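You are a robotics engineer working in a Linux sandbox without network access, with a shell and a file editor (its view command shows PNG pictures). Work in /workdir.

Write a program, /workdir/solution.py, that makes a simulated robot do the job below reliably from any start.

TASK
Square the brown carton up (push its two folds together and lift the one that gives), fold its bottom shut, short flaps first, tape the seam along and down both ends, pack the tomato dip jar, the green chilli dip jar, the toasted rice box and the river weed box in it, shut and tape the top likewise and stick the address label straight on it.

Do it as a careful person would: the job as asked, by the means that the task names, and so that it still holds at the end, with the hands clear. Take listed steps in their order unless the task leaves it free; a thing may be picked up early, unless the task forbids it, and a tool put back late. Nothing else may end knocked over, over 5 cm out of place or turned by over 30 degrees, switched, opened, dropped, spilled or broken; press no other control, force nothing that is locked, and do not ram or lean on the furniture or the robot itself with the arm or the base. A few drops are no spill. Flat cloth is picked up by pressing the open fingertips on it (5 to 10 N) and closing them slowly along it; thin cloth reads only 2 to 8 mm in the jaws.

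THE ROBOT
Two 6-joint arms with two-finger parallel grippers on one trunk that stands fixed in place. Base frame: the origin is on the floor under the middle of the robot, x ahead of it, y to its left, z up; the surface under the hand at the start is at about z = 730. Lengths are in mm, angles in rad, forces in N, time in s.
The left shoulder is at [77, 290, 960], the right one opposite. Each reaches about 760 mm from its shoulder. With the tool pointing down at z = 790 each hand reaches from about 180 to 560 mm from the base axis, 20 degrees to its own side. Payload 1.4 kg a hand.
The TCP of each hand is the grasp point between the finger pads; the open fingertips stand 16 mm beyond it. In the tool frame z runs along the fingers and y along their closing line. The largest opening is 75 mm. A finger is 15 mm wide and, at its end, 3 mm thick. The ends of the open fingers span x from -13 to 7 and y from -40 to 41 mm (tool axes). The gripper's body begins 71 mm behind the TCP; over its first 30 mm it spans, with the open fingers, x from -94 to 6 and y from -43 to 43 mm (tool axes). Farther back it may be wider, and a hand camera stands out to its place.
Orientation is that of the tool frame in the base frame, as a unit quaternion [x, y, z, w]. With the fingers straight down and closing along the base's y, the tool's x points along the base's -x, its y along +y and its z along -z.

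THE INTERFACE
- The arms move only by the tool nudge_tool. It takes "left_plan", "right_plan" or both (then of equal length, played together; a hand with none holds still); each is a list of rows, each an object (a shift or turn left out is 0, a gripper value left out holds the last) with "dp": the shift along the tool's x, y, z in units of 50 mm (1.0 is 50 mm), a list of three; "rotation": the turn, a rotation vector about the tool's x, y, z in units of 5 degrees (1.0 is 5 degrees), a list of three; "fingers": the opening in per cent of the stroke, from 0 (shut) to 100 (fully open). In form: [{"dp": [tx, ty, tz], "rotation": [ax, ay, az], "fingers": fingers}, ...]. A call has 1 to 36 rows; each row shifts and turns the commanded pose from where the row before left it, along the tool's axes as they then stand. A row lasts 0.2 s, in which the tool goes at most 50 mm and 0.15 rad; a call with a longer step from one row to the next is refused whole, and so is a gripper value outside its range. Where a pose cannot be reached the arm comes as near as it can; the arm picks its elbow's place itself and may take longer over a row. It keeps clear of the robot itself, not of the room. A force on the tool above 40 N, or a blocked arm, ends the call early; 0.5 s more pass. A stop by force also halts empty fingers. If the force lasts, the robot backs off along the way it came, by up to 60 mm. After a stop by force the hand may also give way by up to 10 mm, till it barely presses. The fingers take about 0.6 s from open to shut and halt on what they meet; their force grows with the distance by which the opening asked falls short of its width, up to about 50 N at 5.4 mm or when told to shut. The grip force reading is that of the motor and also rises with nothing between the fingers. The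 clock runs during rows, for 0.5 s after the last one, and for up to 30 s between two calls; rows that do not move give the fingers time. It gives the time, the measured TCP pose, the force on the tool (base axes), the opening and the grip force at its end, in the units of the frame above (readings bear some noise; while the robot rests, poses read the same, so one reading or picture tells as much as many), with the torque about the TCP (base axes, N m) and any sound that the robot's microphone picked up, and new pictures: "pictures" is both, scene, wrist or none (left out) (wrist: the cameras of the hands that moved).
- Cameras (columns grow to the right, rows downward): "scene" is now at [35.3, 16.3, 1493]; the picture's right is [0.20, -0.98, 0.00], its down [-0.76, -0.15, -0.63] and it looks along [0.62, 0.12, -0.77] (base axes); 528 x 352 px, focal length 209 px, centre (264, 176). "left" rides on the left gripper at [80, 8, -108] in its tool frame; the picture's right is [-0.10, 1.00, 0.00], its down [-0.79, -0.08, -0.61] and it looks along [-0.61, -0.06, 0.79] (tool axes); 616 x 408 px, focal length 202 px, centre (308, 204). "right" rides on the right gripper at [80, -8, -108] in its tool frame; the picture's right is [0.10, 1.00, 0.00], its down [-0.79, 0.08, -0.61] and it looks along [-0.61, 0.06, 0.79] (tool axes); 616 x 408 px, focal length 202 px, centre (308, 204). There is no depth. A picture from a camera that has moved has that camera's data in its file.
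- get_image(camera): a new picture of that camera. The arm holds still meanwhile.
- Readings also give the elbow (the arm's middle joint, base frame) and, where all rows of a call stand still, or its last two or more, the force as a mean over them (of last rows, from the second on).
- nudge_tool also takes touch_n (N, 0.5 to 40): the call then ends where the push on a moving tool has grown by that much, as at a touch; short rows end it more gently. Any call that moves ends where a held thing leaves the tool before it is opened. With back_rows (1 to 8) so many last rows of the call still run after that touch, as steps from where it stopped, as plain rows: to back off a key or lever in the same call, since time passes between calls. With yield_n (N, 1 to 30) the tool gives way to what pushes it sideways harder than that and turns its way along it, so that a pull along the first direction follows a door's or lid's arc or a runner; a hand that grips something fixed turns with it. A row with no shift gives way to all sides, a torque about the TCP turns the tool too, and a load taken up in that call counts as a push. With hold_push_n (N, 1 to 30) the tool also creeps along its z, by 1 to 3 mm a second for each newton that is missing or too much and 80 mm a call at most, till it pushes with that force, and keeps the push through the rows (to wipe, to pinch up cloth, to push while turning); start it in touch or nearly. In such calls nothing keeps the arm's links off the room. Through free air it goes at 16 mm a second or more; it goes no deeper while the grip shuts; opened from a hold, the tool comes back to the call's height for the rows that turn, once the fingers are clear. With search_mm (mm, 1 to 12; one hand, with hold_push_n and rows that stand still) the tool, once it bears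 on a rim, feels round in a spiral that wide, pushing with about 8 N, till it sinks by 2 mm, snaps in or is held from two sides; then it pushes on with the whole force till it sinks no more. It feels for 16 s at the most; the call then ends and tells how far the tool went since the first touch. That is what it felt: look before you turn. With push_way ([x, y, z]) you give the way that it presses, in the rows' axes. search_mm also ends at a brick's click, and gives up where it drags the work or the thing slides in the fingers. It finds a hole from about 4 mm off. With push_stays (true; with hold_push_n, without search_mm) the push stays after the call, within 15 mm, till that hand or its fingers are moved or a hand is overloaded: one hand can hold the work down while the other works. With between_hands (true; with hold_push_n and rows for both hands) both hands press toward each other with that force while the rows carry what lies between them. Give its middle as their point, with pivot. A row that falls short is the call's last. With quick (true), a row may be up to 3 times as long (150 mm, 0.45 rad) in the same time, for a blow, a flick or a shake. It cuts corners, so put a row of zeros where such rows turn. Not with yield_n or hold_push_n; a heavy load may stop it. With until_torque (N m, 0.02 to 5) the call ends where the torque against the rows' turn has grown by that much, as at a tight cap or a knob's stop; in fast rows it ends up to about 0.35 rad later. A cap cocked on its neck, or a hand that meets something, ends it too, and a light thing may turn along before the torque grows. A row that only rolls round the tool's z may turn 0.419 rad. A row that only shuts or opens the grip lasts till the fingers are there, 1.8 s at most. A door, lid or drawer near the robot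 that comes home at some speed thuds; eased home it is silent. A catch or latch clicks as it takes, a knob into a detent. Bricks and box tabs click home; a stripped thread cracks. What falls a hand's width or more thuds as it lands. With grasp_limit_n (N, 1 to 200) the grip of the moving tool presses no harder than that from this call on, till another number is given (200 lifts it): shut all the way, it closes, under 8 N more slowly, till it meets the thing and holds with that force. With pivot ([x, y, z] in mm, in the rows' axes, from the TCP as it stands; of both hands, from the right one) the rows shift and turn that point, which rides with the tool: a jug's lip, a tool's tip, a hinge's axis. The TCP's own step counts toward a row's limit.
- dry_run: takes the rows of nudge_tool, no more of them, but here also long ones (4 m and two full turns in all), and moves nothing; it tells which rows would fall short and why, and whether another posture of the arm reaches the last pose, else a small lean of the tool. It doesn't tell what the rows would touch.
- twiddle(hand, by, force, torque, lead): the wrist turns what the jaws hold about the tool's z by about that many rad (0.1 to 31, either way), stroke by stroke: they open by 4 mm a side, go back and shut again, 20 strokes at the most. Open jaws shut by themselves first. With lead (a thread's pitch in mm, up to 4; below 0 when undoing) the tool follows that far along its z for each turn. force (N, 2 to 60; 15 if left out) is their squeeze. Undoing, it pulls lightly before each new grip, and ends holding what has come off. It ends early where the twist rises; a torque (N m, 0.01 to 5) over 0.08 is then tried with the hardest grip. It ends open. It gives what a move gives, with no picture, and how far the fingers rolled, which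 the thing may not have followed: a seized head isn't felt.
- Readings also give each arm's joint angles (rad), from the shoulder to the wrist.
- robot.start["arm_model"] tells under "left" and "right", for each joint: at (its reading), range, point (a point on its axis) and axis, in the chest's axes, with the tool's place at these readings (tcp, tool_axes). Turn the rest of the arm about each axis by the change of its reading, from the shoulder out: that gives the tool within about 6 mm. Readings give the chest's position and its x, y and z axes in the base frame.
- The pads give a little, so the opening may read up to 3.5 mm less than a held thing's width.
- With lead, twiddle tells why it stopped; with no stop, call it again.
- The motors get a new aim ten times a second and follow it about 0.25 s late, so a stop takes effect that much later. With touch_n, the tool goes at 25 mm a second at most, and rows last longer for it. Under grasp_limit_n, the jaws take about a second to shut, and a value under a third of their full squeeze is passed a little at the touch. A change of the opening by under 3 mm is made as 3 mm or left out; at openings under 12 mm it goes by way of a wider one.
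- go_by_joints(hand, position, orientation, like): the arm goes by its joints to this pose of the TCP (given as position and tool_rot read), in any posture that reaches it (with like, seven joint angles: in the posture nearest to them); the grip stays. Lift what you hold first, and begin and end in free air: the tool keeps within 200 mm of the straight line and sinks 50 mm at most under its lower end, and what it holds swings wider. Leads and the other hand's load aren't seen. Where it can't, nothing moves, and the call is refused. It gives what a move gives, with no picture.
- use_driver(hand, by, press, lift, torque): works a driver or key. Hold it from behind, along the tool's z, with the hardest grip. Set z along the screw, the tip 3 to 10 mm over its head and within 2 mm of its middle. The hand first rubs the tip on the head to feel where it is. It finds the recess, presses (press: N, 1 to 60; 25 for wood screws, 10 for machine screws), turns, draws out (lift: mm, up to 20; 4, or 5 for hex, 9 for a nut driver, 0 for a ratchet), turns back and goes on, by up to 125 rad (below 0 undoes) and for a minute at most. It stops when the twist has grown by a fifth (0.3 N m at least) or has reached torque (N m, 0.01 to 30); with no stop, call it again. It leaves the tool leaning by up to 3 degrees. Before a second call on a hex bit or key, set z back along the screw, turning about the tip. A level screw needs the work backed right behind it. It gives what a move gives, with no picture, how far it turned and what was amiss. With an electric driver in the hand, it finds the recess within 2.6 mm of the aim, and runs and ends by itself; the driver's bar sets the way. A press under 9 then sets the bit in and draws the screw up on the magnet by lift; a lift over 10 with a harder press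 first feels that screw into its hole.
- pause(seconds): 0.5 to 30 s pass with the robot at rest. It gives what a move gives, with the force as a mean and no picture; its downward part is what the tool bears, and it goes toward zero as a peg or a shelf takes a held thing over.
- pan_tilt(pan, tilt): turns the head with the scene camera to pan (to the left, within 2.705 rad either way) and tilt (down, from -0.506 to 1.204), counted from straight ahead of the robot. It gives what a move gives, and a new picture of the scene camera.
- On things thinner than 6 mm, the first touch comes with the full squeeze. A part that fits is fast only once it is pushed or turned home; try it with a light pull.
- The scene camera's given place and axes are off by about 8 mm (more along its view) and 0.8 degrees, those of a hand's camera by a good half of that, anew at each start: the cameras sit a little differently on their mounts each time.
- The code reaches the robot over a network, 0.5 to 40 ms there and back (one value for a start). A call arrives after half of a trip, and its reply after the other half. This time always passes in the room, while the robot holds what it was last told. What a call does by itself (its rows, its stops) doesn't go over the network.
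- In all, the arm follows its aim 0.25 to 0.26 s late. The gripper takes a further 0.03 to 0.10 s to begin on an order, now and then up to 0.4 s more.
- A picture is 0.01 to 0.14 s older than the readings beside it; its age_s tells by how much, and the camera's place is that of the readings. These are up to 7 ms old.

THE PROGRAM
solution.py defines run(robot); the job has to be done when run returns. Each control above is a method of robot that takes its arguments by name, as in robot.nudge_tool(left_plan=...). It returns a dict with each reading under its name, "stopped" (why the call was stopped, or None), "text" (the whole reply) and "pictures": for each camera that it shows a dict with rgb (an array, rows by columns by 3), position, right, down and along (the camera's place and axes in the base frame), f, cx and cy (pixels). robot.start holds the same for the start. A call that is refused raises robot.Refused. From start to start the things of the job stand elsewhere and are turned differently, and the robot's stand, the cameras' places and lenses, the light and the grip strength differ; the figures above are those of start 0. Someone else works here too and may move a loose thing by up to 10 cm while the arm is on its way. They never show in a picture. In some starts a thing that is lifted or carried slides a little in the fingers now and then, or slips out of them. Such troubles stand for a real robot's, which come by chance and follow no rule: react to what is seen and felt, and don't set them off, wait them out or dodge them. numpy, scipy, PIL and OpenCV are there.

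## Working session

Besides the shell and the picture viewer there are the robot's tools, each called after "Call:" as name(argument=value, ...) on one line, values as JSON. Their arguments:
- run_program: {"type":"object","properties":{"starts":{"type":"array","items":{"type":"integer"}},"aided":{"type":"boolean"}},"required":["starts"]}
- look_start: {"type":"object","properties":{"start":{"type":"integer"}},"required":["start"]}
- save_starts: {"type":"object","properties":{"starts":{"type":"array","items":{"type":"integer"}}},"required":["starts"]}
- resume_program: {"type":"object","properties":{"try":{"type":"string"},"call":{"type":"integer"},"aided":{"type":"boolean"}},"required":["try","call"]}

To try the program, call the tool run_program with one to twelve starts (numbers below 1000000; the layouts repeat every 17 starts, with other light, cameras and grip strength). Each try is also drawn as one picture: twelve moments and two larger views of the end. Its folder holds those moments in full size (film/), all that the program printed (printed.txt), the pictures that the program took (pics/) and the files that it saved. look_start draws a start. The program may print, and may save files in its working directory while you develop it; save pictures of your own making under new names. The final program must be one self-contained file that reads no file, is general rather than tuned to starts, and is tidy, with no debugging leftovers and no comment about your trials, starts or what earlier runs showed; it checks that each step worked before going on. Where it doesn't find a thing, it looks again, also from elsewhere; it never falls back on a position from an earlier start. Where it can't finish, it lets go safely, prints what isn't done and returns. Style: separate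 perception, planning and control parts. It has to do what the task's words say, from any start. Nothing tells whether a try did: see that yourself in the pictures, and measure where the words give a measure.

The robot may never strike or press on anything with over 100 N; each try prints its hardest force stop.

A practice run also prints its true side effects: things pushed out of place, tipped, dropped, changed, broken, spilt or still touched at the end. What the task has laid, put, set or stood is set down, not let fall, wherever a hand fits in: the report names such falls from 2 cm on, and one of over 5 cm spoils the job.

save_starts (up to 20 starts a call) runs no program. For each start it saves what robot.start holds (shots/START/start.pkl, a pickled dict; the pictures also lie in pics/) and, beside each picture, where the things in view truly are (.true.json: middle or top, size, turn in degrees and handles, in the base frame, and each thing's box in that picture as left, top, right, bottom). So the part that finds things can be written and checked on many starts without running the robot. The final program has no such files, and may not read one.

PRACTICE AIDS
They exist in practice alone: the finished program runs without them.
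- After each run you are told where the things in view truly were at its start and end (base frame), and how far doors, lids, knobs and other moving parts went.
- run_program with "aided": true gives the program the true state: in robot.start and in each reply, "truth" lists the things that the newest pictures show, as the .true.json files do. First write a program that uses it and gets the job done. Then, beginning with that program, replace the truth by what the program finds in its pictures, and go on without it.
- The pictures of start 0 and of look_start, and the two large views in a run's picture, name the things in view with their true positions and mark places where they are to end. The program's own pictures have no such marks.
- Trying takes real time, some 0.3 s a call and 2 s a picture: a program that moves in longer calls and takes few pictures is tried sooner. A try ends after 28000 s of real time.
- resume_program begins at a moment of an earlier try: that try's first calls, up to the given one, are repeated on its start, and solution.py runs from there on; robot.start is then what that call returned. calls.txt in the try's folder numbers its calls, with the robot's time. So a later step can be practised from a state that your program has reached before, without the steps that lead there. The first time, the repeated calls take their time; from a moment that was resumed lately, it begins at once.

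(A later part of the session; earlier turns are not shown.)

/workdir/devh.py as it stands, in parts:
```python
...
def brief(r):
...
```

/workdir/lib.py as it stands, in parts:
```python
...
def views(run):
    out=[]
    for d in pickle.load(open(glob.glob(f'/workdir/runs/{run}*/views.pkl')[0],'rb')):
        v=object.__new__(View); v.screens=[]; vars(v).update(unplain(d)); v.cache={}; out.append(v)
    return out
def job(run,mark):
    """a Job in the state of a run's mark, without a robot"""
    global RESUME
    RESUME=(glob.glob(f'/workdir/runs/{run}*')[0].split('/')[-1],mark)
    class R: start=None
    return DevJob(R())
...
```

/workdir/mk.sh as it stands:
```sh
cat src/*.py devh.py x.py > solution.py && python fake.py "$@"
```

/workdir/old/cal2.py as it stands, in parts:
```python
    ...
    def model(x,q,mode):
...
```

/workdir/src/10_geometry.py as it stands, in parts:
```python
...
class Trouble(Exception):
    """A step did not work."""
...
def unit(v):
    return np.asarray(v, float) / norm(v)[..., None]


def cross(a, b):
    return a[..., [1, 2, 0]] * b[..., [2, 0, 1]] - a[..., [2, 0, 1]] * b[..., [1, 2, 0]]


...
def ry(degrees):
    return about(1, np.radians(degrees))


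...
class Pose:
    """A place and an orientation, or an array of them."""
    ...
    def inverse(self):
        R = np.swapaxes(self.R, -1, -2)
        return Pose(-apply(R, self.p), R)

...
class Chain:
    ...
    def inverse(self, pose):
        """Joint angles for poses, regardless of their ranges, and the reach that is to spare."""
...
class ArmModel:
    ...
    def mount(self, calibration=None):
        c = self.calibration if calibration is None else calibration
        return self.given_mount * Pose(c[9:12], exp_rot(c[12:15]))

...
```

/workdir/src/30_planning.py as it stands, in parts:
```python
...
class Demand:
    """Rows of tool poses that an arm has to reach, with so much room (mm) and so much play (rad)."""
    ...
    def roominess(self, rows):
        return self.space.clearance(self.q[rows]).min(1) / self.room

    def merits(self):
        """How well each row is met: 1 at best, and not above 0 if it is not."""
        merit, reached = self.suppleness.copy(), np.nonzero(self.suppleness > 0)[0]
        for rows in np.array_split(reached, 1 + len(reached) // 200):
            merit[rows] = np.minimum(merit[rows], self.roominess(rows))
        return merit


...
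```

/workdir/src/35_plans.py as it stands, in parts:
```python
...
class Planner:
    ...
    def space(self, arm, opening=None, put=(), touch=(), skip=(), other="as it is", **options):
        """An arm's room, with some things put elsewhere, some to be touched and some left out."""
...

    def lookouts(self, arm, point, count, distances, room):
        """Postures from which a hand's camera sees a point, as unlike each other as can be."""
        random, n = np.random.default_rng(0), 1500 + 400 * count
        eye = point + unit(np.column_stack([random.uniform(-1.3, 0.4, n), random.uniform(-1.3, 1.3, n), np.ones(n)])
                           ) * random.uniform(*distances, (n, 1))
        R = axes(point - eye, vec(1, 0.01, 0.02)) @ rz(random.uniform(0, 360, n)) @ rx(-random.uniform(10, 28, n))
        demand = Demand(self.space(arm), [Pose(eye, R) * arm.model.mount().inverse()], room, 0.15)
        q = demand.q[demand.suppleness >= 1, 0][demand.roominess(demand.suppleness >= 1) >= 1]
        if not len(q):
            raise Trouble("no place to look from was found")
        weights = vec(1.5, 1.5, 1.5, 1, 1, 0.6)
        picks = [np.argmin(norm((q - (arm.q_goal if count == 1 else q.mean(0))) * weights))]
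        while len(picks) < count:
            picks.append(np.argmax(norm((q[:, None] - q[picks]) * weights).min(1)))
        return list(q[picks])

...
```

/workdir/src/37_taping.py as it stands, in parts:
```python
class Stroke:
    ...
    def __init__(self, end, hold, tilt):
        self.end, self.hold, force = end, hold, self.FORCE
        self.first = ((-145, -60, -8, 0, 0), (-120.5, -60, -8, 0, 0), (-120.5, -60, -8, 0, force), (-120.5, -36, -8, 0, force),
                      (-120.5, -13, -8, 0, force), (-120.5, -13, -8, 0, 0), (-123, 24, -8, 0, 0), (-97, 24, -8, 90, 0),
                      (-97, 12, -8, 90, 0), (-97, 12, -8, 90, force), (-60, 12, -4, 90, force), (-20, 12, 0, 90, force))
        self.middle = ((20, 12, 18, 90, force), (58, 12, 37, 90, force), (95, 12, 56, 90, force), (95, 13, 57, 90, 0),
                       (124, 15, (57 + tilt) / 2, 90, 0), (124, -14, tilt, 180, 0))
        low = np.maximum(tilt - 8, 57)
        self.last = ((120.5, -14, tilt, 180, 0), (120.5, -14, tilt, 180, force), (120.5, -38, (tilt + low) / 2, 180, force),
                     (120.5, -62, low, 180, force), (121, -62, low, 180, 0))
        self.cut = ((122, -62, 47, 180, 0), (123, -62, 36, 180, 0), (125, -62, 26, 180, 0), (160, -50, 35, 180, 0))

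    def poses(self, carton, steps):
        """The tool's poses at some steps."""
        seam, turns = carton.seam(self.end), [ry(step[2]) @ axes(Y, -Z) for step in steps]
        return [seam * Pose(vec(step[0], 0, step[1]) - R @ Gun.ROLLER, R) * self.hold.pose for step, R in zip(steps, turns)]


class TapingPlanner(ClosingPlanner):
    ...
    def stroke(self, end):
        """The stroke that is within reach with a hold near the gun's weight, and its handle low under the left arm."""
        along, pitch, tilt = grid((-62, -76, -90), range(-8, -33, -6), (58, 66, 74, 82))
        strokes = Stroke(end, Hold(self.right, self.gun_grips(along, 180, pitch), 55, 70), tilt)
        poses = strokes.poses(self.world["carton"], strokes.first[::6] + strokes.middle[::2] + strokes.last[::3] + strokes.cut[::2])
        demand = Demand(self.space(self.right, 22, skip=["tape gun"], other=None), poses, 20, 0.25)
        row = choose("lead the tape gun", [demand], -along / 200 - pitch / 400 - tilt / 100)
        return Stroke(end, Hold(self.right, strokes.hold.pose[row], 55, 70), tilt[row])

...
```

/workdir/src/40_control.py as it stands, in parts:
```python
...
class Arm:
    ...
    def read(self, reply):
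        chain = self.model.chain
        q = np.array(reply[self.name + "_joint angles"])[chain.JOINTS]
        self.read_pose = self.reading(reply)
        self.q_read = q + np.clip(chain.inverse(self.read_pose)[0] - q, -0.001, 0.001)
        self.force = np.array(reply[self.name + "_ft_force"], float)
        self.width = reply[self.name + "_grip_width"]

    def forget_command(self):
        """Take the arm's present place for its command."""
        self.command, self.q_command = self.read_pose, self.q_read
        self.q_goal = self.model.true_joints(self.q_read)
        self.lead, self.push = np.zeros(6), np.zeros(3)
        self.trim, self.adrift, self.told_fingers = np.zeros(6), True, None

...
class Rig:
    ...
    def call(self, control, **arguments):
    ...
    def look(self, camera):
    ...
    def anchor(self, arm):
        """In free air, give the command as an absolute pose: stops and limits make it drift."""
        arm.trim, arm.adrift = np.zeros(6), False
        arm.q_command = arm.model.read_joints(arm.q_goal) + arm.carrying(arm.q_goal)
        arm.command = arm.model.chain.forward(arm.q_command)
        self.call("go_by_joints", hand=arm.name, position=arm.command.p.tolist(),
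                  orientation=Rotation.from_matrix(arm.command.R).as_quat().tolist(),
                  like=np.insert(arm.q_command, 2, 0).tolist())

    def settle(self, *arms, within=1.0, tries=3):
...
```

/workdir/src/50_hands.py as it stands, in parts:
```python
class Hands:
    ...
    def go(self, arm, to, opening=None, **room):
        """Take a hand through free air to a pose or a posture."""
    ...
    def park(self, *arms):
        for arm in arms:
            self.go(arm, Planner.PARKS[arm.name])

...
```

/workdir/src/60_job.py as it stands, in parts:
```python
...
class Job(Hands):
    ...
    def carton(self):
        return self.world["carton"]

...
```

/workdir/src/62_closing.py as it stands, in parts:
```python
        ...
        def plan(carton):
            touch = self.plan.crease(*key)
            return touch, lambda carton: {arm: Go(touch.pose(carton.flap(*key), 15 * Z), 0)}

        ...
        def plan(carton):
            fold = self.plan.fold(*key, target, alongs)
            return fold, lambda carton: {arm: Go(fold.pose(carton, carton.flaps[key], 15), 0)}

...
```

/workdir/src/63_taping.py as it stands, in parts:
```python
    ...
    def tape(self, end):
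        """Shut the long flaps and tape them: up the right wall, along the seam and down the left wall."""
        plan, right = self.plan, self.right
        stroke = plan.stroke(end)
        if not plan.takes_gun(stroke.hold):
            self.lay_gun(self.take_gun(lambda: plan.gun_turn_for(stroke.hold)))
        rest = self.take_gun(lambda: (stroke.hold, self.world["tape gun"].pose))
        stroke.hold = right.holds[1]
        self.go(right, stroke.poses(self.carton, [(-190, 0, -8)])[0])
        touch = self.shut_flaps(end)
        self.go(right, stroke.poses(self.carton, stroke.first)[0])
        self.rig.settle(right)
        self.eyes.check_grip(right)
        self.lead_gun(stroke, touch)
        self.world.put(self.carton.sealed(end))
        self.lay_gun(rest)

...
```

View /workdir/runs/102_start5/film.png

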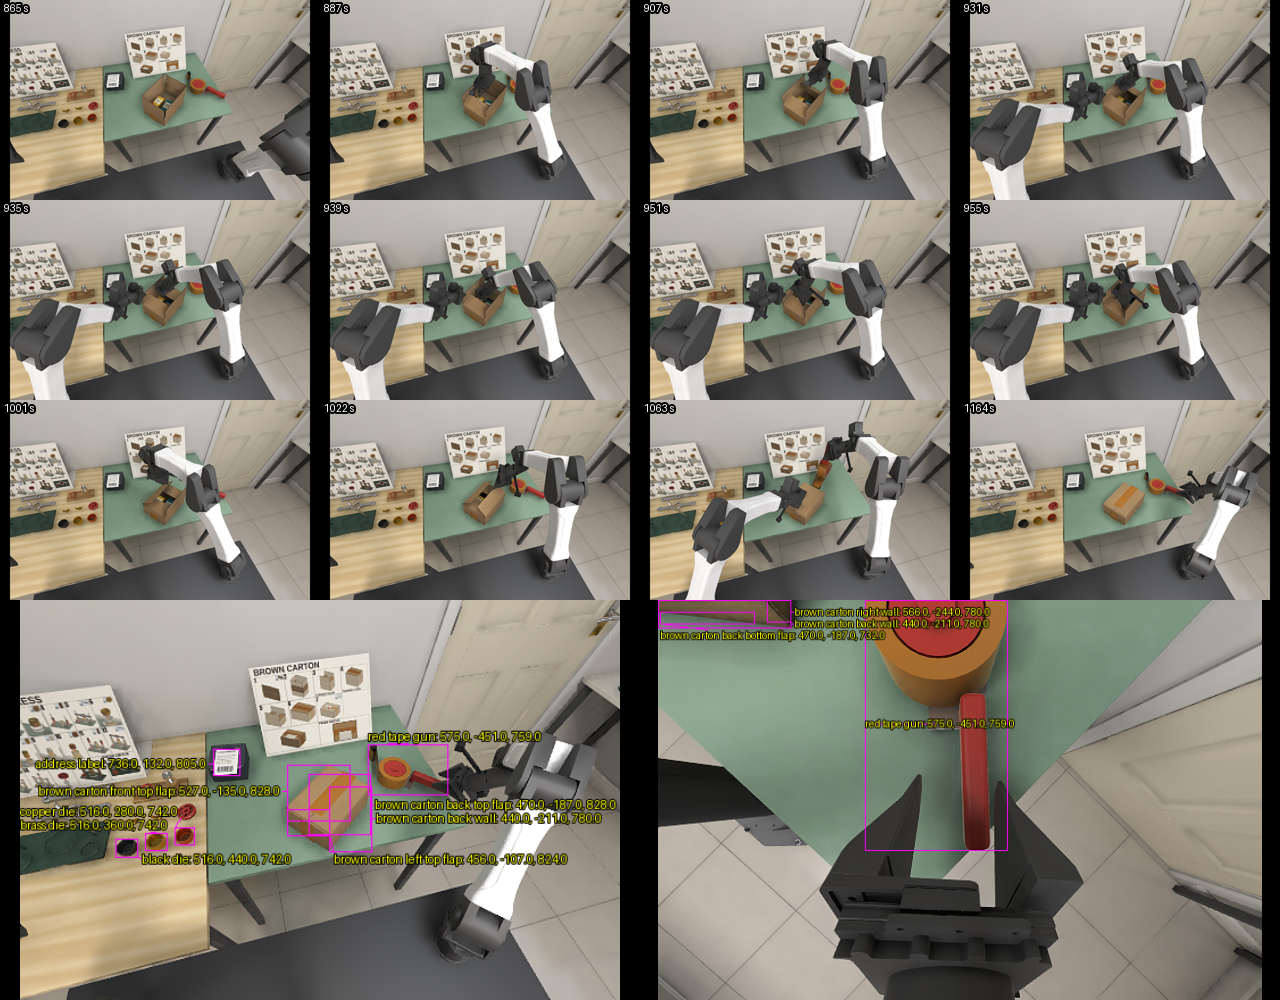

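```bash
cd /workdir && sed -n 100,122p runs/102_start5/log.txt | sed 's/F\[[^]]*\]//g' | cut -c1-200; echo; sed -n 138,226p runs/102_start5/log.txt | sed 's/F\[[^]]*\]//g; s/  */ /g' | cut -c1-150; grep ">>" runs/097_start5/log.txt; grep -n "^85[0-3]\|^ *85[0-3]" runs/102_start5/calls.txt | cut -c1-300
```

```text
[840] == folded2
[840] plan stroke 0.0s Stroke(Hold(right <[-62. -16.  27.] x[85. -0. 53.] z[ 53.  -0. -85.]> 55) 66.0)
[841]      R [ 506. -527.  810.] lag[-1. -1. -7.] w54.4
[843] find ['right'] tape g [ 565. -457.  730.] yaw 40 | moved [-0.  1.  0.] | TRUE [([572.0, -454.0, 759.0], 40.0, 0)]
[844]      R [ 505. -527.  805.] lag[-0. -0. -2.] w54.4
[845]      R [ 505. -527.  803.] lag[ 0. -0.  0.] w54.4
[846]      R [ 524. -512.  761.] lag[ 1.  2. -1.] w54.4
[847]      R [ 526. -509.  761.] lag[-0. -1. -0.] w54.4
[848]      R [ 533. -501.  744.] lag[ 1. -2. -1.] w54.4
[849]      R [ 535. -504.  745.] lag[-2. -0. -1.] w21.8
[850]      R [ 534. -501.  768.] lag[ 1. -2.  7.] w21.8
[851]      R [ 649. -345.  950.] lag[15. -4. 67.] w21.8 J0.29@2
[852]    STOP stopped (right hand): the arm was blocked; the commanded pose is now the measured one
[852] plan shutting 0.0s Touch([55.  0.  0.] z[ 45. -55. -71.] x[-45.  55. -71.])
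[853]      L [ 458. -125.  912.] lag[ 6. -1. -1.] w75.0
[856] find ['left'] carton [ 494. -162.  779.] yaw -50 Y[  0.  -1. 100.] sh 90 Fb=90 Ft=49 Rb=90 Rt=77 Bb=90 Bt=46 Lb=90 Lt=79 | moved [-1.  3. -3.] | TRUE carton [ 497. -160.  780.] yaw -51 Y[  0.   
[857]      L [ 460. -124.  906.] lag[2. 1. 2.] w75.0
[858]      L [ 463. -124.  907.] lag[-1.  0.  1.] w75.0
[859]      L [ 462. -123.  907.] lag[ 0. -0.  1.] w75.0
[860]      L [ 463. -124.  901.] lag[-1.  1. -8.] p[-0.  0.  0.]  w75.0
[861]      L [ 462. -124.  888.] lag[ 0.  0. -1.] p[ 1. -1. -1.]  w75.0
[862]      L [ 463. -123.  873.] lag[-1. -0.  1.] p[ 1. -1. -2.]  w75.0
[863]      L [ 464. -125.  867.] lag[-2.  1. -8.] p[ 1. -1. -1.]  w75.0

[881] L [ 466. -125. 837.] lag[-4. 2. -4.] p[ 0. -1. -10.] w23.2 J0.13@3 R [ 621. -291. 946.] lag[1. 2. 7.] p[-1. 1. 0.] w21.8
[882] L [ 466. -126. 838.] lag[-4. 3. -5.] p[ 1. -1. -10.] w23.2 J0.13@3 R [ 622. -291. 947.] lag[0. 2. 7.] p[-1. 1. 0.] w21.8
[883] L [ 466. -126. 838.] lag[-4. 2. -5.] p[ 1. -1. -10.] w23.2 J0.12@3 R [ 621. -291. 947.] lag[1. 2. 7.] p[-1. 2. 0.] w21.8
[884] L [ 465. -125. 837.] lag[-3. 2. -4.] p[ 1. -1. -10.] w23.2 R [ 622. -292. 947.] lag[0. 2. 6.] p[-2. 2. 0.] w21.8
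[885] L [ 464. -126. 837.] lag[-2. 2. -3.] p[ 1. -2. -10.] w23.2 R [ 622. -292. 948.] lag[-0. 2. 6.] p[-2. 2. 0.] w21.8
[886] L [ 465. -125. 837.] lag[-3. 2. -4.] p[ 2. -2. -10.] w23.2 R [ 622. -292. 948.] lag[-0. 2. 6.] p[-2. 3. 1.] w21.8 J0.11@4
[887] >> heard: rip
[887] L [ 464. -125. 837.] lag[-2. 2. -4.] p[ 2. -2. -10.] w23.2 R [ 623. -292. 948.] lag[-1. 2. 5.] p[-3. 3. 1.] w21.8 J0.13@4
[888] L [ 464. -125. 836.] lag[-2. 2. -3.] p[ 2. -2. -10.] w23.2 R [ 623. -292. 949.] lag[-1. 2. 5.] p[-3. 3. 1.] w21.8 J0.14@4
[889] L [ 464. -125. 836.] lag[-2. 2. -3.] p[ 2. -3. -10.] w23.2 R [ 622. -292. 950.] lag[-0. 2. 4.] p[-3. 4. 1.] w21.8 J0.15@4
[890] L [ 464. -125. 836.] lag[-2. 1. -3.] p[ 3. -3. -10.] w23.2 R [ 623. -292. 950.] lag[-1. 2. 3.] p[-3. 4. 1.] w21.8 J0.16@4
[891] >> heard: rip, snap, rip
[891] L [ 463. -124. 835.] lag[-1. 1. -2.] p[ 3. -3. -10.] w23.4 R [ 623. -291. 974.] lag[-1. 2. 3.] p[-3. 4. 1.] w21.8 J0.16@4
[892] >> heard: rip
[892] L [ 464. -125. 835.] lag[-2. 1. -2.] p[ 3. -3. -10.] w23.4 R [ 623. -291. 1006.] lag[-1. 1. -5.] p[-3. 4. 1.] w21.8 J0.16@4
[893] L [ 465. -125. 836.] lag[-2. 1. -3.] p[ 2. -3. -10.] w23.4 R [ 625. -291. 1004.] lag[-3. 1. -3.] p[-3. 4. 1.] w21.8 J0.14@4
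[894] L [ 465. -125. 836.] lag[-3. 2. -3.] p[ 2. -2. -10.] w23.4 R [ 624. -290. 1004.] lag[-2. 0. -3.] p[-2. 3. 1.] w21.8 J0.11@4
[895] L [ 464. -126. 837.] lag[-2. 3. -3.] p[ 1. -2. -10.] w23.4 R [ 623. -289. 1004.] lag[-1. -1. -3.] p[-2. 2. 1.] w21.8
[896] L [ 467. -125. 838.] lag[-4. 1. -4.] p[ 1. -1. -10.] w23.4 J0.12@3 R [ 622. -288. 1002.] lag[-0. -2. -1.] p[-1. 1. 0.] w21.8
[897] L [ 467. -125. 838.] lag[-5. 2. -5.] p[ 0. -1. -10.] w23.4 J0.14@3 R [ 623. -288. 1000.] lag[-1. -2. 1.] p[-1. 1. 0.] w21.8
[898] L [ 466. -126. 838.] lag[-4. 2. -5.] p[ 0. 0. -10.] w23.4 J0.15@3 R [ 621. -290. 997.] lag[1. 1. 4.] w21.8
[899] L [ 466. -126. 838.] lag[-4. 3. -5.] p[ 0. 0. -10.] w23.4 J0.15@3 R [ 622. -292. 1038.] lag[ 1. -0. -0.] w21.8
[900] L [ 466. -126. 838.] lag[-4. 3. -5.] p[ 0. 0. -10.] w23.4 J0.15@3 R [ 606. -274. 1032.] lag[1. 2. 6.] w21.8
[901] L [ 466. -126. 838.] lag[-4. 2. -5.] p[ 0. 0. -10.] w23.4 J0.15@3 R [ 608. -272. 1030.] lag[-1. 1. -4.] w21.8
[902] >> heard: rip
[902] L [ 466. -126. 838.] lag[-4. 3. -5.] p[ 0. -0. -10.] w23.4 J0.15@3 R [ 608. -271. 1030.] lag[-1. -0. -4.] p[-0. 0. -2.] w21.8
[903] L [ 466. -126. 838.] lag[-4. 3. -5.] p[ 0. -0. -10.] w23.4 J0.15@3 R [ 605. -268. 1028.] lag[ 2. -4. -2.] p[-1. 1. -4.] w21.8
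[904] >> heard: rip
[904] L [ 466. -125. 838.] lag[-4. 2. -5.] p[ 0. -0. -10.] w23.4 J0.15@3 R [ 604. -266. 1028.] lag[ 3. -6. -2.] p[-1. 1. -6.] w21.8
[905] >> heard: rip
[905] L [ 466. -125. 838.] lag[-4. 2. -5.] p[ 0. -0. -10.] w23.4 J0.15@3 R [ 575. -230. 1032.] lag[-0. -3. -3.] p[-1. 1. -6.] w21.8
[906] >> heard: rip
[906] L [ 466. -126. 838.] lag[-4. 2. -5.] p[ 0. -0. -10.] w23.4 J0.15@3 R [ 546. -191. 1036.] lag[-4. -1. -4.] p[-1. 1. -6.] w21.8
[907] L [ 465. -126. 837.] lag[-2. 2. -3.] p[ 0. -0. -8.] w23.6 J0.12@3
[908] L [ 464. -125. 835.] lag[-0. 1. -0.] p[ 0. -0. -6.] w23.6
[909] L [ 465. -122. 833.] lag[-0. -2. 3.] p[ 0. -0. -4.] w23.6
[910] L [ 463. -123. 832.] lag[ 2. -3. 5.] p[ 0. -0. -2.] w23.6
[911] L [ 463. -123. 833.] lag[ 3. -2. 5.] w23.6
[912] L [ 466. -125. 867.] lag[ 0. -1. 1.] w23.6
[913] L [237. 433. 986.] lag[-2. -1. -1.] w23.6
[915] >> heard: rip
[915] R [ 484. -116. 1037.] lag[-7. 2. -4.] p[-0. 0. -6.] w21.8
[916] >> heard: rip
[916] R [ 415. -38. 1017.] lag[-1. 1. -4.] p[-0. 0. -6.] w21.8
[917] >> heard: rip
[917] R [359. 25. 978.] lag[-1. 6. -3.] p[-0. 1. -6.] w21.8
[918] R [358. 26. 976.] lag[-1. 5. -1.] p[-0. 0. -4.] w21.8
[919] R [358. 26. 976.] lag[-1. 6. -2.] p[-0. 0. -2.] w21.8
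[920] R [357. 27. 974.] lag[-1. 5. -1.] w21.8
[921] R [333. 56. 962.] lag[-1. 7. 2.] w21.8
[922] R [324. 66. 922.] lag[2. 3. 1.] w21.8
[923] L [ 488. -106. 861.] lag[ 1. -1. -1.] w0.0
[924] L [ 487. -106. 831.] lag[ 2. -1. 4.] p[-0. -0. -2.] w0.0
[925] L [ 487. -106. 832.] lag[ 2. -0. 3.] p[ 0. 0. -2.] w0.0 R [325. 67. 923.] lag[ 3. -0. -1.] w21.8
[926] L [ 487. -107. 832.] lag[2. 0. 3.] p[-0. 1. -3.] w0.0 R [325. 67. 922.] lag[ 3. -1. 0.] p[ 1. -1. -0.] w21.8
[927] L [ 488. -106. 833.] lag[ 1. -1. 2.] p[-1. 1. -4.] w0.0 R [325. 66. 920.] lag[3. 0. 3.] p[ 1. -1. -0.] w21.8
[928] >> heard: snap, rip
[928] L [ 489. -106. 834.] lag[-0. -1. 1.] p[-1. 2. -6.] w0.0 R [325. 67. 919.] lag[ 4. -1. 3.] p[ 2. -2. -0.] w21.8 J0.11@4
[929] L [ 489. -106. 835.] lag[ 0. -1. -0.] p[-2. 2. -7.] w0.0 R [325. 68. 919.] lag[ 4. -1. 3.] p[ 2. -3. -0.] w21.8 J0.13@4
[930] L [ 489. -106. 836.] lag[ 0. -1. -1.] p[-2. 3. -8.] w0.0 R [325. 68. 919.] lag[ 4. -2. 4.] p[ 3. -4. -0.] w21.8 J0.14@4
[931] L [ 488. -105. 836.] lag[ 1. -2. -1.] p[ -3. 3. -10.] w0.0 J0.13@3 R [324. 68. 917.] lag[ 5. -1. 6.] p[ 3. -4. -0.] w21.8 J0.16@4
[932] >> heard: rip
[932] L [ 489. -105. 837.] lag[ 0. -1. -2.] p[ -3. 3. -10.] w0.0 J0.13@3 R [328. 66. 910.] lag[ 5. -6. -0.] p[ 3. -4. -0.] w21.8 J0.16@4
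[933] >> heard: snap, rip
[933] L [ 489. -105. 837.] lag[ 0. -1. -2.] p[ -3. 3. -10.] w0.0 J0.13@3 R [334. 59. 896.] lag[ 5. -6. -0.] p[ 3. -4. -0.] w21.8 J0.16@4
[934] L [ 487. -105. 835.] lag[ 2. -2. -1.] p[-2. 2. -8.] w0.0 R [334. 57. 895.] lag[ 5. -3. 1.] p[ 3. -3. -0.] w21.8 J0.14@4
[935] >> heard: rip
[935] L [ 486. -104. 834.] lag[ 3. -3. 1.] p[-1. 2. -6.] w0.0 R [333. 55. 894.] lag[ 5. -1. 2.] p[ 2. -2. -0.] w21.8 J0.11@4
[936] L [ 485. -105. 832.] lag[ 4. -1. 3.] p[-1. 1. -4.] w0.0 R [335. 54. 895.] lag[4. 0. 1.] p[ 1. -1. -0.] w21.8
[937] L [ 487. -103. 832.] lag[ 2. -3. 2.] p[ 0. 0. -2.] w0.0 R [336. 53. 896.] lag[ 3. 1. -0.] w21.8
[938] L [ 487. -103. 832.] lag[ 0. -0. 1.] w0.0
[939] L [ 486. -103. 859.] lag[ 1. -0. 4.] w0.0
[940] L [236. 434. 980.] lag[-0. -2. 5.] w0.0
[941] R [355. 32. 918.] lag[1. 2. 3.] w21.8
[942] R [374. 14. 941.] lag[ 1. -4. -0.] w21.8
[943] R [392. -1. 958.] lag[ 1. -11. -5.] w21.8
[944] R [353. 32. 951.] lag[-0. 4. 4.] w21.8
[945] >> heard: snap
[945] R [ 546. -513. 916.] lag[ 3. -0. 0.] w21.8
[946] R [ 534. -503. 771.] lag[ 3. -0. 1.] w21.8
[948] R [ 537. -505. 774.] lag[-1. 2. -3.] w21.8
[949] R [ 537. -505. 772.] lag[-1. 1. -1.] w21.8
[950] R [ 537. -504. 743.] lag[-1. 0. -5.] w21.8
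[951] R [ 536. -506. 743.] lag[ 0. 2. -1.] w21.8
[952] R [ 537. -505. 746.] lag[-1. 2. -4.] w54.8
[953] R [ 502. -527. 792.] lag[ 3. -3. 5.] w54.8
[954] find ['right'] tape g [ 567. -456. 730.] yaw 46 | moved [3. 3. 0.] | TRUE [([575.0, -451.0, 759.0], 46.0, 0)]
[955] TRUE carton [ 497. -160. 780.] yaw -51 Y[ -0. 0. 100.] sh 89 Ft=90 Rb=90 Rt=90 Bb=90 Bt=90 Lt=90
[955] == taped2
[393]    >> heard: rip
[394]    >> heard: rip
[402]    >> heard: rip
[405]    >> heard: rip
[406]    >> heard: rip
[415]    >> heard: rip, rip
[416]    >> heard: rip, rip
[417]    >> heard: rip
[431]    >> heard: rip
[434]    >> heard: rip
[450]    >> heard: snap
850:850 1033.4 s nudge_tool
851:851 1038.9 s nudge_tool
852:852 1039.7 s go_by_joints
853:853 1044.2 s nudge_tool
```

```bash
cd /workdir && ls runs/102_start5/pics/*.png | tail -12; sed -n 122,138p runs/102_start5/log.txt | sed 's/F\[[^]]*\]//g; s/  */ /g' | cut -c1-150 | tail -9; tail -22 runs/097_start5/log.txt | sed 's/F\[[^]]*\]//g; s/  */ /g' | cut -c1-150; grep -h "plan stroke" runs/09[3-7]*/log.txt; cat mont.py | head -20; ls runs/102_start5/film
```

```text
runs/102_start5/pics/892_right.png
runs/102_start5/pics/893_scene.png
runs/102_start5/pics/896_right.png
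runs/102_start5/pics/897_scene.png
runs/102_start5/pics/904_right.png
runs/102_start5/pics/905_scene.png
runs/102_start5/pics/906_scene.png
runs/102_start5/pics/909_right.png
runs/102_start5/pics/921_left.png
runs/102_start5/pics/922_scene.png
runs/102_start5/pics/942_right.png
runs/102_start5/pics/943_scene.png
[871] L [ 466. -125. 838.] lag[-3. 2. -5.] p[ 0. -0. -9.] w23.2 J0.13@3
[872] L [ 466. -125. 838.] lag[-4. 2. -5.] p[ 0. 0. -10.] w23.2 J0.14@3
[873] R [ 596. -303. 869.] lag[39. -8. 86.] w21.8 J0.13@3
[875] R [ 635. -311. 955.] lag[ 0. -0. 0.] w21.8
[877] plan steadying 0.5s Touch([ 50. -30. 0.] z[ -6. -97. -24.] x[-80. 19. -56.])
[878] L [ 466. -126. 838.] lag[-4. 2. -5.] p[ 0. 0. -10.] w23.2 J0.14@3 R [ 635. -310. 952.] lag[3. 1. 1.] w21.8
[879] L [ 466. -126. 838.] lag[-4. 2. -5.] p[ 0. 0. -10.] w23.2 J0.14@3 R [ 622. -291. 947.] lag[0. 1. 7.] w21.8
[880] L [ 466. -125. 838.] lag[-4. 2. -5.] p[ 0. -0. -10.] w23.2 J0.14@3 R [ 621. -291. 947.] lag[1. 1. 7.] p[-0. 0. 0.] w21.8
[881] L [ 466. -125. 837.] lag[-4. 2. -4.] p[ 0. -1. -10.] w23.2 J0.13@3 R [ 621. -291. 946.] lag[1. 2. 7.] p[-1. 1. 0.] w21.8
[445] roller [119. 2. -60.] goal [122. -0. -62.]
[446] R [ 384. 18. 1019.] lag[-0. 3. -1.] w21.8
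[446] roller [119. 1. -61.] goal [123. 0. -62.]
[447] R [ 403. -4. 1033.] lag[-0. 0. -2.] w21.8
[447] roller [123. -3. -60.] goal [125. -0. -62.]
[448] R [ 362. 43. 1034.] lag[ 1. 4. -2.] w21.8
[448] roller [158. 2. -49.] goal [160. 0. -50.]
[449] after TRUE carton [ 512. -162. 854.] yaw -52 Y[ 0. 0. -100.] sh 90 Fb=90 Bb=90 Lb=90
[449] == taped
[450] >> heard: snap
[450] R [ 536. -509. 882.] lag[ 0. 1. -4.] w21.8
[451] R [ 535. -507. 779.] lag[-3. 2. -6.] w21.8
[453] R [ 532. -507. 775.] lag[ 0. 2. -2.] w21.8
[454] R [ 532. -505. 773.] lag[ 0. -0. 1.] w21.8
[455] R [ 533. -505. 742.] lag[-0. -1. -2.] w21.8
[456] R [ 533. -505. 744.] lag[-1. 0. -0.] w21.8
[457] R [ 533. -505. 744.] lag[-1. -0. -0.] w54.8
[458] R [ 512. -521. 803.] lag[ 1. -1. 6.] w54.8
[459] find ['right'] tape g [ 565. -458. 730.] yaw 40 | moved [ 1. -0. 0.] | TRUE [([572.0, -454.0, 759.0], 40.0, 0)]
[460] R [ 133. -567. 988.] lag[-1. 2. -3.] w54.8
[461] end TRUE None
[463] == laid
[380] plan stroke 0.1s Stroke(Hold(right <[-90. -16.  27.] x[99. -0. 14.] z[ 14.  -0. -99.]> 55) 82.0)
import sys
from PIL import Image, ImageDraw
import os
# usage: mont.py out cols scale files...
out,cols,sc=sys.argv[1],int(sys.argv[2]),float(sys.argv[3]); fs=sys.argv[4:]
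ims=[Image.open(f).convert('RGB') for f in fs]
ims=[i.resize((int(i.width*sc),int(i.height*sc)),Image.LANCZOS) for i in ims]
w=max(i.width for i in ims);h=max(i.height for i in ims)
W=Image.new('RGB',(w*cols,h*((len(ims)+cols-1)//cols)))
d=ImageDraw.Draw(W)
for k,i in enumerate(ims):
    W.paste(i,((k%cols)*w,(k//cols)*h)); d.text(((k%cols)*w+3,(k//cols)*h+3),os.path.basename(fs[k]),fill=(255,255,0))
W.save(out)
00_865s.png
01_887s.png
02_907s.png
03_931s.png
04_935s.png
05_939s.png
06_951s.png
07_955s.png
08_1001s.png
09_1022s.png
10_1063s.png
11_1164s.png
```

```bash
cd /workdir && grep -l "snap" runs/0[4-9]*/{printed,log}.txt 2>/dev/null; for r in 054 055 056 057 058; do f=$(ls runs/${r}_*/printed.txt 2>/dev/null); [ -n "$f" ] && grep -H -B3 "snap" $f | cut -c1-220 | sed 's/runs.//; s/_start5.printed.txt//'; done; python mont.py pics/a.png 3 0.7 runs/102_start5/pics/{921_left,922_scene,942_right,943_scene}.png runs/102_start5/film/10_1063s.png runs/102_start5/film/11_1164s.png
```

```text
runs/050_start5/printed.txt
runs/054_start5/printed.txt
runs/056_start5/printed.txt
runs/093_start5/log.txt
runs/097_start5/log.txt
054-[354]  (118, -55, 45) roller [117.9   1.8 -57.5] tilt 45 yaw -0 roll 0 drag 0.2
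054-[355]  (118, -55, 35) roller [118.3  -1.7 -55.2] tilt 35 yaw -0 roll -1 drag 0.2
054-[356]  (118, -55, 27) roller [120.5  -2.9 -53.7] tilt 27 yaw -0 roll -1 drag 0.5
054:   >> heard: snap
056-[377]  (-30, 30, -10) roller [-31.8  -0.4  31.6] tilt -10 yaw -0 roll -0 drag 0.1
056-   STOP stopped in row 10 (right hand): the arm was blocked; the commanded pose is now the measured one
056-[379]  (-30, 60, 10) roller [-22.6  31.   33.4] tilt 8 yaw -0 roll 6 drag 0.1
056:   >> heard: snap
```

View /workdir/pics/a.png

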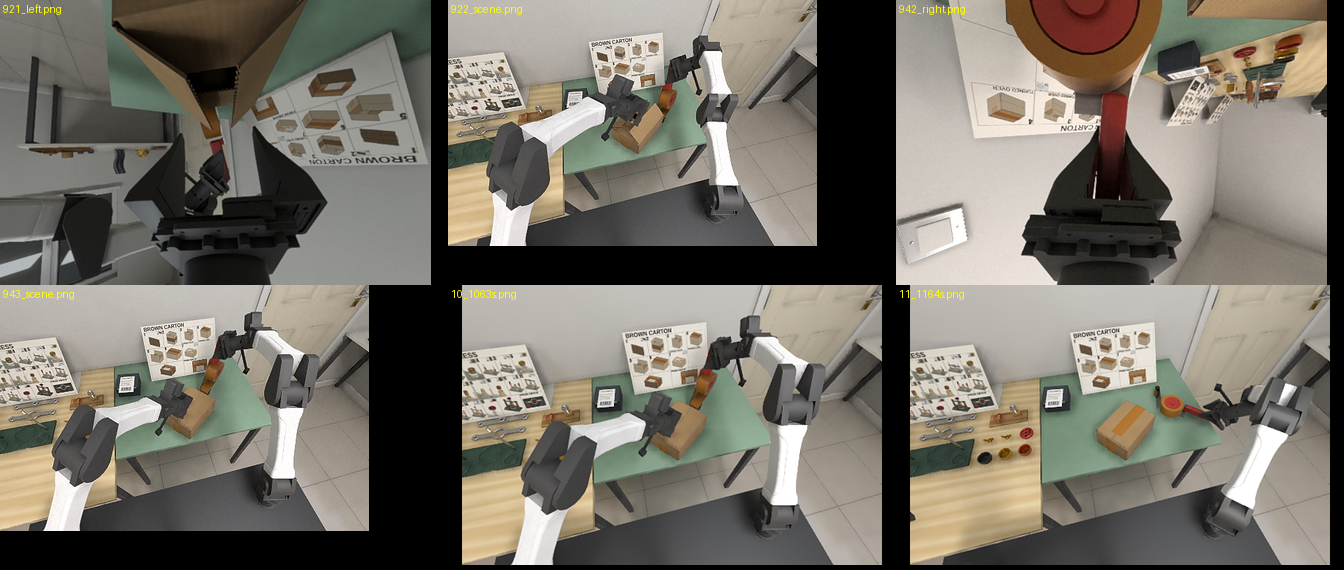

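```bash
cd /workdir && cat lib.py | head -60; cat > t.py <<'E'
from lib import *
j=job('102_start5','folded2'); R=j.right; np.set_printoptions(precision=2)
s=j.plan.stroke('top')
print(R.model.chain.low,R.model.chain.high, R.model.calibration[:6])
for st in [(-190,0,-8),s.first[0],s.first[6]]:
    P=s.poses(j.carton,[st])[0]; q,m=R.model.inverse(P); print(st,P.p,brief(P),q,m)
for v in views('102_start5'):
    if v.n in (875,876,877) and v.name=='right': print(v.n,v.q)
E
python t.py
```

```text
import glob,pickle,sys,time,json,warnings
warnings.filterwarnings('ignore')
exec(''.join(open(f).read() for f in sorted(glob.glob('/workdir/src/*.py')))+open('/workdir/devh.py').read())
def views(run):
    out=[]
    for d in pickle.load(open(glob.glob(f'/workdir/runs/{run}*/views.pkl')[0],'rb')):
        v=object.__new__(View); v.screens=[]; vars(v).update(unplain(d)); v.cache={}; out.append(v)
    return out
def job(run,mark):
    """a Job in the state of a run's mark, without a robot"""
    global RESUME
    RESUME=(glob.glob(f'/workdir/runs/{run}*')[0].split('/')[-1],mark)
    class R: start=None
    return DevJob(R())
def rect(v,F,xr,yr,z=0,sc=3,g=20):
    """picture of view v on plane z of frame F; x right, y up"""
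    xs=np.arange(xr[0],xr[1],1/sc); ys=np.arange(yr[1],yr[0],-1/sc)
    P=np.stack([*np.meshgrid(xs,ys),np.full((len(ys),len(xs)),z)],-1)
    uv=(v.project(F(P))[0]-.5).astype(np.float32)
    im=cv2.remap(np.ascontiguousarray(v.rgb[...,::-1]),uv[...,0],uv[...,1],cv2.INTER_CUBIC)
    if not g: return im
    ov=im.copy()
    for x in range(int(np.ceil(xr[0]/g))*g,int(xr[1]),g):
        u=int((x-xr[0])*sc); cv2.line(ov,(u,0),(u,im.shape[0]),(0,255,255),1); cv2.putText(im,str(x),(u+1,10),0,.35,(255,0,0))
    for y in range(int(np.ceil(yr[0]/g))*g,int(yr[1]),g):
        u=int((yr[1]-y)*sc); cv2.line(ov,(0,u),(im.shape[1],u),(0,255,255),1); cv2.putText(im,str(y),(0,u-1),0,.35,(255,0,0))
    return cv2.addWeighted(ov,.25,im,.75,0)
def draw(f,i=0,sc=2,pad=15):
    s=f.sightings[i]; im=cv2.resize(s.view.rgb[...,::-1],None,fx=sc,fy=sc,interpolation=cv2.INTER_CUBIC)
    for p,g,fo,t in zip(s.pixels,s.good,s.found,s.pixels+s.shifts[:,None]*s.normals):
        cv2.circle(im,tuple(((p*sc-.5)*4).astype(int).tolist()),4,(0,255,255) if g else (0,0,255) if fo else (255,0,0),-1,cv2.LINE_AA,2)
    if not len(s.pixels): return im
    lo=np.maximum(s.pixels.min(0)-pad,0)*sc; hi=(s.pixels.max(0)+pad)*sc
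    return im[int(lo[1]):int(hi[1]),int(lo[0]):int(hi[0])]
def sheet(ims,cols,w,h,out='/workdir/pics/a.png'):
    o=[]
    for im in ims:
        k=min(w/im.shape[1],h/im.shape[0]); im=cv2.resize(np.ascontiguousarray(im),None,fx=k,fy=k,interpolation=cv2.INTER_AREA if k<1 else cv2.INTER_CUBIC)[:h,:w]; c=np.zeros((h,w,3),np.uint8); c[:im.shape[0],:im.shape[1]]=im; o.append(c)
    o+=[o[0]*0]*(-len(o)%cols); cv2.imwrite(out,np.vstack([np.hstack(o[i:i+cols]) for i in range(0,len(o),cols)]))
def world(s):
    w=World(); vars(w).update(unplain(pickle.load(open('/workdir/worlds.pkl','rb'))[s])); return w
def planner(s):
    st=pickle.load(open(f'/workdir/shots/{s}/start.pkl','rb')); L,R=Arm('left',st),Arm('right',st); ARMS.update(left=L,right=R)
    for a in (L,R): a.q_goal=a.model.inverse(Planner.PARKS[a.name])[0]
    return PackingPlanner(world(s),L,R)
def topmap(w,extra=(),title='',k=.3,pts=()):
    def px(p): return np.stack([(380-p[...,1])*k,(860-p[...,0])*k],-1).astype(np.int32)
    im=np.full((int(760*k),int(1060*k),3),255,np.uint8)
    def poly(P,col,t=1): cv2.polylines(im,[cv2.convexHull(px(P))],True,col,t,cv2.LINE_AA)
    cv2.fillConvexPoly(im,cv2.convexHull(px(w.table.pose(np.c_[Solid.CORNERS[:,:2]*w.table.half,np.zeros(8)]))),(215,240,215))
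    f,sp=w.table.leaflet; cv2.line(im,*[tuple(px(f((0,y,0))).tolist()) for y in(-sp/2,sp/2)],(0,0,0),2)
    for so in extra: poly(so.vertices(),(230,170,170))
    for n,t in w.things.items():
        if n in('table','surroundings'): continue
        col=(0,0,255) if 'tomato' in n else (0,160,0) if 'chilli' in n else (0,190,220) if 'rice' in n else (160,160,0) if 'weed' in n else (30,90,160) if n=='carton' else (100,100,100)
        for so in t.solids(): poly(so.vertices(),col,2 if t.name in [g.name for g in GOODS] else 1)
    for p in pts: cv2.circle(im,tuple(px(p).tolist()),1,(255,0,255),-1)
    for y in(300,-300): cv2.circle(im,tuple(px(vec(110,y)).tolist()),4,(0,0,0),-1)
    cv2.putText(im,str(title),(5,18),0,.6,(0,0,0),2); cv2.rectangle(im,(0,0),(im.shape[1]-1,im.shape[0]-1),(0,0,0)); return im
def fk(s,mark='fail'):
[-2.58 -1.54  0.03 -1.54  0.03 -2.06] [3.02 2.06 2.55 1.54 3.11 2.06] [-0.01 -0.01  0.02  0.07 -0.02 -0.03]
(-190, 0, -8) [ 656.43 -358.66 1027.7 ] <[ 656. -359. 1028.] x[-48. -24. -84.] z[ 61.  59. -52.]> [-0.28  1.07  0.24  1.16  0.74 -0.58] -0.016167856955792103
(-145, -60, -8, 0, 0) [ 627.94 -323.82  967.7 ] <[ 628. -324.  968.] x[-48. -24. -84.] z[ 61.  59. -52.]> [-0.23  0.67  1.22  0.53  0.77 -0.52] 0.7356532787901698
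(-123, 24, -8, 0, 0) [ 614.02 -306.79 1051.7 ] <[ 614. -307. 1052.] x[-48. -24. -84.] z[ 61.  59. -52.]> [-0.2   0.6   1.    0.8   0.79 -0.49] 0.4589470171304214
876 [-0.22  0.68  1.23  0.45  0.78 -0.49]
```

```bash
cd /workdir && python - <<'E'
def sub(f,a,b,n=1):
    s=open(f).read(); assert s.count(a)>=1,(f,a); open(f,'w').write(s.replace(a,b) if n==0 else s.replace(a,b,n))
open('sub.py','w').write('''def sub(f,a,b,n=1):
    import glob
    f=glob.glob(f'/workdir/src/{f}*')[0] if f[0].isdigit() else f
    s=open(f).read(); assert s.count(a)>=1,(f,a); open(f,'w').write(s.replace(a,b) if n==0 else s.replace(a,b,n))
''')
from sub import sub
sub('35','''    def lookouts(self, arm, point, count, distances, room):
        """Postures from which a hand's camera sees a point, as unlike each other as can be."""
        random, n = np.random.default_rng(0), 1500 + 400 * count
        eye = point + unit(np.column_stack([random.uniform(-1.3, 0.4, n), random.uniform(-1.3, 1.3, n), np.ones(n)])
                           ) * random.uniform(*distances, (n, 1))
''','''    def lookouts(self, arm, point, count, distances, room, side=None):
        """Postures from which a hand's camera sees a point, if need be from one side, as unlike each other as can be."""
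        random, n = np.random.default_rng(0), 1500 + 400 * count
        slant = np.column_stack([random.uniform(-1.3, 0.4, n), random.uniform(-1.3, 1.3, n), np.ones(n)])
        slant = slant if side is None else side + Z + random.uniform(-0.35, 0.35, (n, 3))
        eye = point + unit(slant) * random.uniform(*distances, (n, 1))
''')
sub('40','''        self.call("go_by_joints", hand=arm.name, position=arm.command.p.tolist(),
                  orientation=Rotation.from_matrix(arm.command.R).as_quat().tolist(),
                  like=np.insert(arm.q_command, 2, 0).tolist())
''','''        reply = self.call("go_by_joints", hand=arm.name, position=arm.command.p.tolist(),
                          orientation=Rotation.from_matrix(arm.command.R).as_quat().tolist(),
                          like=np.insert(arm.q_command, 2, 0).tolist())
        if reply["stopped"]:
            arm.forget_command()
            raise Trouble(f"a move ended early: {reply['stopped']}")
''')
sub('37','''        self.first = (''','''        self.waiting = ((-165, -45, -8, 0, 0),)
        self.first = (''')
sub('37','''strokes.first[::6] + strokes.middle[::2]''','''strokes.waiting + strokes.first[::6] + strokes.middle[::2]''')
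sub('63','''stroke.poses(self.carton, [(-190, 0, -8)])[0]''','''stroke.poses(self.carton, stroke.waiting)[0]''')
E
cat > x.py <<'E'
RESUME=('102_start*','taped2')
def main(j):
    seam=j.carton.seam('top')
    for arm,s in ((j.right,-1),(j.left,1)):
        q=j.plan.lookouts(arm,seam((108*s,0,-40)),1,(150,240),30,1.2*s*seam.R[:,0])[0]
        j.go(arm,q); j.rig.look(arm.name); j.park(arm)
    j.rig.look('scene')
E
./mk.sh; sed -n '/^class View/,/^class Sighting/p' src/20_perception.py
```

```text
5 0s [955] !! ValueError('zero-size array to reduction operation minimum which has no identity') lookouts:1333 roominess:1223 clearance:1129 distance_to:1098 _amin:47
class View:
    """One picture, with the camera's pose (x right, y down, z ahead)."""

    def __init__(self, name, picture):
        self.name, self.rgb = name, np.asarray(picture["rgb"])
        self.f, self.centre = picture["f"], vec(picture["cx"], picture["cy"])
        R = np.array([picture["right"], picture["down"], picture["along"]], float).T
        self.given = Pose(picture["position"], Rotation.from_matrix(R).as_matrix())
        self.pose, self.q, self.opening = self.given, None, None
        self.cast, self.table_level = np.zeros(2), 135.0
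        self.blockers, self.screens = np.zeros((0, 4)), []
        self.cache = {}

    def project(self, points, pose=None):
        local = (pose or self.pose).local(points)
        depth = local[..., 2]
        return local[..., :2] / np.maximum(depth, 8)[..., None] * self.f + self.centre, depth

    def at_height(self, pixels, z):
        flat = (np.asarray(pixels, float) - self.centre) / self.f
        rays = np.concatenate([flat, np.ones_like(flat[..., :1])], -1) @ self.pose.R.T
        return self.pose.p + rays * ((z - self.pose.p[2]) / np.minimum(rays[..., 2:], -1e-3))

    @staticmethod
    def sample(image, pixels, outside=np.nan):
        return map_coordinates(image, [pixels[..., 1] - 0.5, pixels[..., 0] - 0.5], order=1, cval=outside)

    def colours(self):
        if "colours" not in self.cache:
            self.cache["colours"] = cv2.GaussianBlur(self.rgb.astype(np.float32), (0, 0), 0.6)
        return self.cache["colours"]

    def chroma(self):
        logs = np.log(self.colours() + 4)
        return logs[..., [0, 2]] - logs[..., 1:2] - self.cast

    def likeness(self, *paints):
        """For each pixel, from 0 to 1, how much it looks like one of the paints."""
        for paint in set(paints) - set(self.cache):
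            off = (((self.chroma() - PAINTS[paint][:2]) / PAINTS[paint][2:]) ** 2).sum(-1)
            self.cache[paint] = (1 / (1 + off ** 3)).astype(np.float32)
            if paint == "white":
                self.cache[paint] *= np.clip(self.colours()[..., 1] / self.table_level * 3 - 2.2, 0, 1)
        return np.maximum.reduce([self.cache[paint] for paint in paints])

    def balance(self):
        """The camera's colour cast and its brightness, as the green table shows them."""
        chroma, level = self.chroma() - PAINTS["table"][:2], self.colours()[..., 1]
        cast = np.zeros(2)
        for width in (0.13, 0.08, 0.06):
            table = (norm(chroma - cast) < width) & (level > 60)
            if table.sum() < 400:
                return self.cast, self.table_level
            cast = np.median(chroma[table], 0)
        return self.cast + cast, float(np.median(level[table]))

    def sees(self, points, border=4):
        """Whether points lie in the picture with no screen and no part of the robot before them."""
        pixels, depth = self.project(points)
        free = (depth > 25) & (np.abs(pixels - self.centre) < self.centre - border).all(-1)
        rays, balls = points - self.pose.p, self.blockers[:, :3] - self.pose.p
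        free &= self.pose.p[0] + rays[..., 0] * np.clip(
            (self.pose.p[2] - PLATE_TOP) / np.maximum(-rays[..., 2], 1), 0, 1) > PLATE_FRONT + 4
        for screen in self.screens:
            free &= ~screen.hides(self.pose.p, points)
        along = unit(rays) @ balls.T
        aside = np.sqrt(np.maximum((balls ** 2).sum(1) - along ** 2, 0))
        hidden = (aside < self.blockers[:, 3] + 2) & (along > 0) & (along < norm(rays)[..., None] + 5)
        return free & ~hidden[..., norm(balls) > self.blockers[:, 3] + 15].any(-1)

    def share(self, points, *paints):
        """The part of some points that shows a paint, and the part of them that is in sight."""
        seen = self.sees(points)
        values = self.sample(self.likeness(*paints), self.project(points[seen])[0], 0)
        return (float((values > 0.5).mean()) if seen.any() else 0.0), float(seen.mean())


def derivative(function, values, h=1e-4):
    """The derivatives of an array function, one for each value along the first axis."""
    at = function(values)
    return np.array([(function(values + h * e) - at) / h for e in np.eye(len(values))]).reshape(-1, *at.shape)


class Sighting:
```

```bash
cd /workdir && python - <<'E'
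from sub import sub
sub('35','''        slant = slant if side is None else side + Z + random.uniform(-0.35, 0.35, (n, 3))
''','''        slant = slant if side is None else side + Z + random.uniform(-0.8, 0.8, (n, 1)) * cross(side, Z)
''')
sub('35','''        demand = Demand(self.space(arm), [Pose(eye, R) * arm.model.mount().inverse()], room, 0.15)
        q = demand.q[demand.suppleness >= 1, 0][demand.roominess(demand.suppleness >= 1) >= 1]
''','''        R = R if side is None else R @ ry(random.uniform(-30, 30, n))
        demand = Demand(self.space(arm), [Pose(eye, R) * arm.model.mount().inverse()], room, 0.15)
        q = demand.q[demand.merits() >= 1, 0]
''')
sub('30','''        for rows in np.array_split(reached, 1 + len(reached) // 200):
''','''        for rows in np.split(reached, range(0, len(reached), 200))[1:]:
''')
E
./mk.sh; cat /tmp/fk/log5.txt
```

```text
5 0s ok calls 962
[956]      R [ 603. -244.  876.] lag[ 0. -0.  0.] w54.8
[958]      R [ 132. -565.  985.] lag[ 0. -0.  0.] w54.8
[959]      L [372.  26. 813.] lag[ 0. -0.  0.] w0.0
[961]      L [235. 432. 985.] lag[0. 0. 0.] w0.0
```

Call:
resume_program(try="102_start5", call=955, aided=true)

```text
start 5: the program ran to its end; ended at 1182 s after 7 calls; force stops 0; side effects: none; picture: runs/103_start5/film.png
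truly, at the start (base frame, mm): brown carton middle [442.0, -131.0, 732.0], turned -83.0 degrees; tomato dip jar middle [474.0, 133.0, 763.0], turned -75.0 degrees; brown carton inside top [400.0, -136.0, 808.0], turned -83.0 degrees; green chilli dip jar middle [381.0, 132.0, 763.0], turned -157.0 degrees; toasted rice box middle [627.0, 25.0, 750.0], turned 73.0 degrees; river weed box middle [582.0, 121.0, 747.0], turned -123.0 degrees; address label middle [736.0, 132.0, 805.0], turned -97.0 degrees; brown carton left bottom flap middle [356.0, -112.0, 738.0], turned to 0.0 degrees (shut 90.0, open 0.0); brown carton front bottom flap middle [356.0, -142.0, 732.0], turned to 0.0 degrees (shut 90.0, open 0.0); brown carton left wall middle [438.0, -101.0, 738.0], turned to 2.0 degrees (shut 90.0, open 0.0); brown carton back bottom flap middle [376.0, -291.0, 741.0], turned to 0.0 degrees (shut 90.0, open 0.0); black die middle [516.0, 440.0, 742.0], turned -90.0 degrees; brass die middle [516.0, 360.0, 742.0], turned -90.0 degrees; brown carton back wall middle [461.0, -280.0, 741.0], turned to 178.0 degrees (shut 90.0, open 0.0); brown carton left top flap middle [520.0, -91.0, 738.0], turned to 0.0 degrees (shut 90.0, open 0.0); brown carton front top flap middle [528.0, -120.0, 732.0], turned to 0.0 degrees (shut 90.0, open 0.0)
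truly, at the end (base frame, mm): brown carton middle [557.0, -111.0, 780.0], turned -51.0 degrees; address label middle [736.0, 132.0, 805.0], turned -97.0 degrees; black die middle [516.0, 440.0, 742.0], turned -90.0 degrees; brass die middle [516.0, 360.0, 742.0], turned -90.0 degrees; copper die middle [516.0, 280.0, 742.0], turned -90.0 degrees
truly, parts that move: brown carton left bottom flap turns from 90 (shut) to 0 (open) degrees: 0 at the start, 0 to 89.7 on the way, 89.7 at the end; brown carton front bottom flap turns from 90 (shut) to 0 (open) degrees: 0 at the start, 0 to 0 on the way, 0 at the end; brown carton left wall turns from 90 (shut) to 0 (open) degrees: 2 at the start, 2 to 89.9 on the way, 88.6 at the end; brown carton back bottom flap turns from 90 (shut) to 0 (open) degrees: 0 at the start, 0 to 0 on the way, 0 at the end; brown carton back wall turns from 90 (shut) to 0 (open) degrees: 178 at the start, 90.1 to 178 on the way, 91.4 at the end; brown carton left top flap turns from 90 (shut) to 0 (open) degrees: 0 at the start, 0 to 101.6 on the way, 89.9 at the end; brown carton front top flap turns from 90 (shut) to 0 (open) degrees: 0 at the start, -0.6 to 90.3 on the way, 90.2 at the end; brown carton back top flap turns from 90 (shut) to 0 (open) degrees: -0.6 at the start, -0.8 to 90.3 on the way, 90 at the end
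calls 962
```

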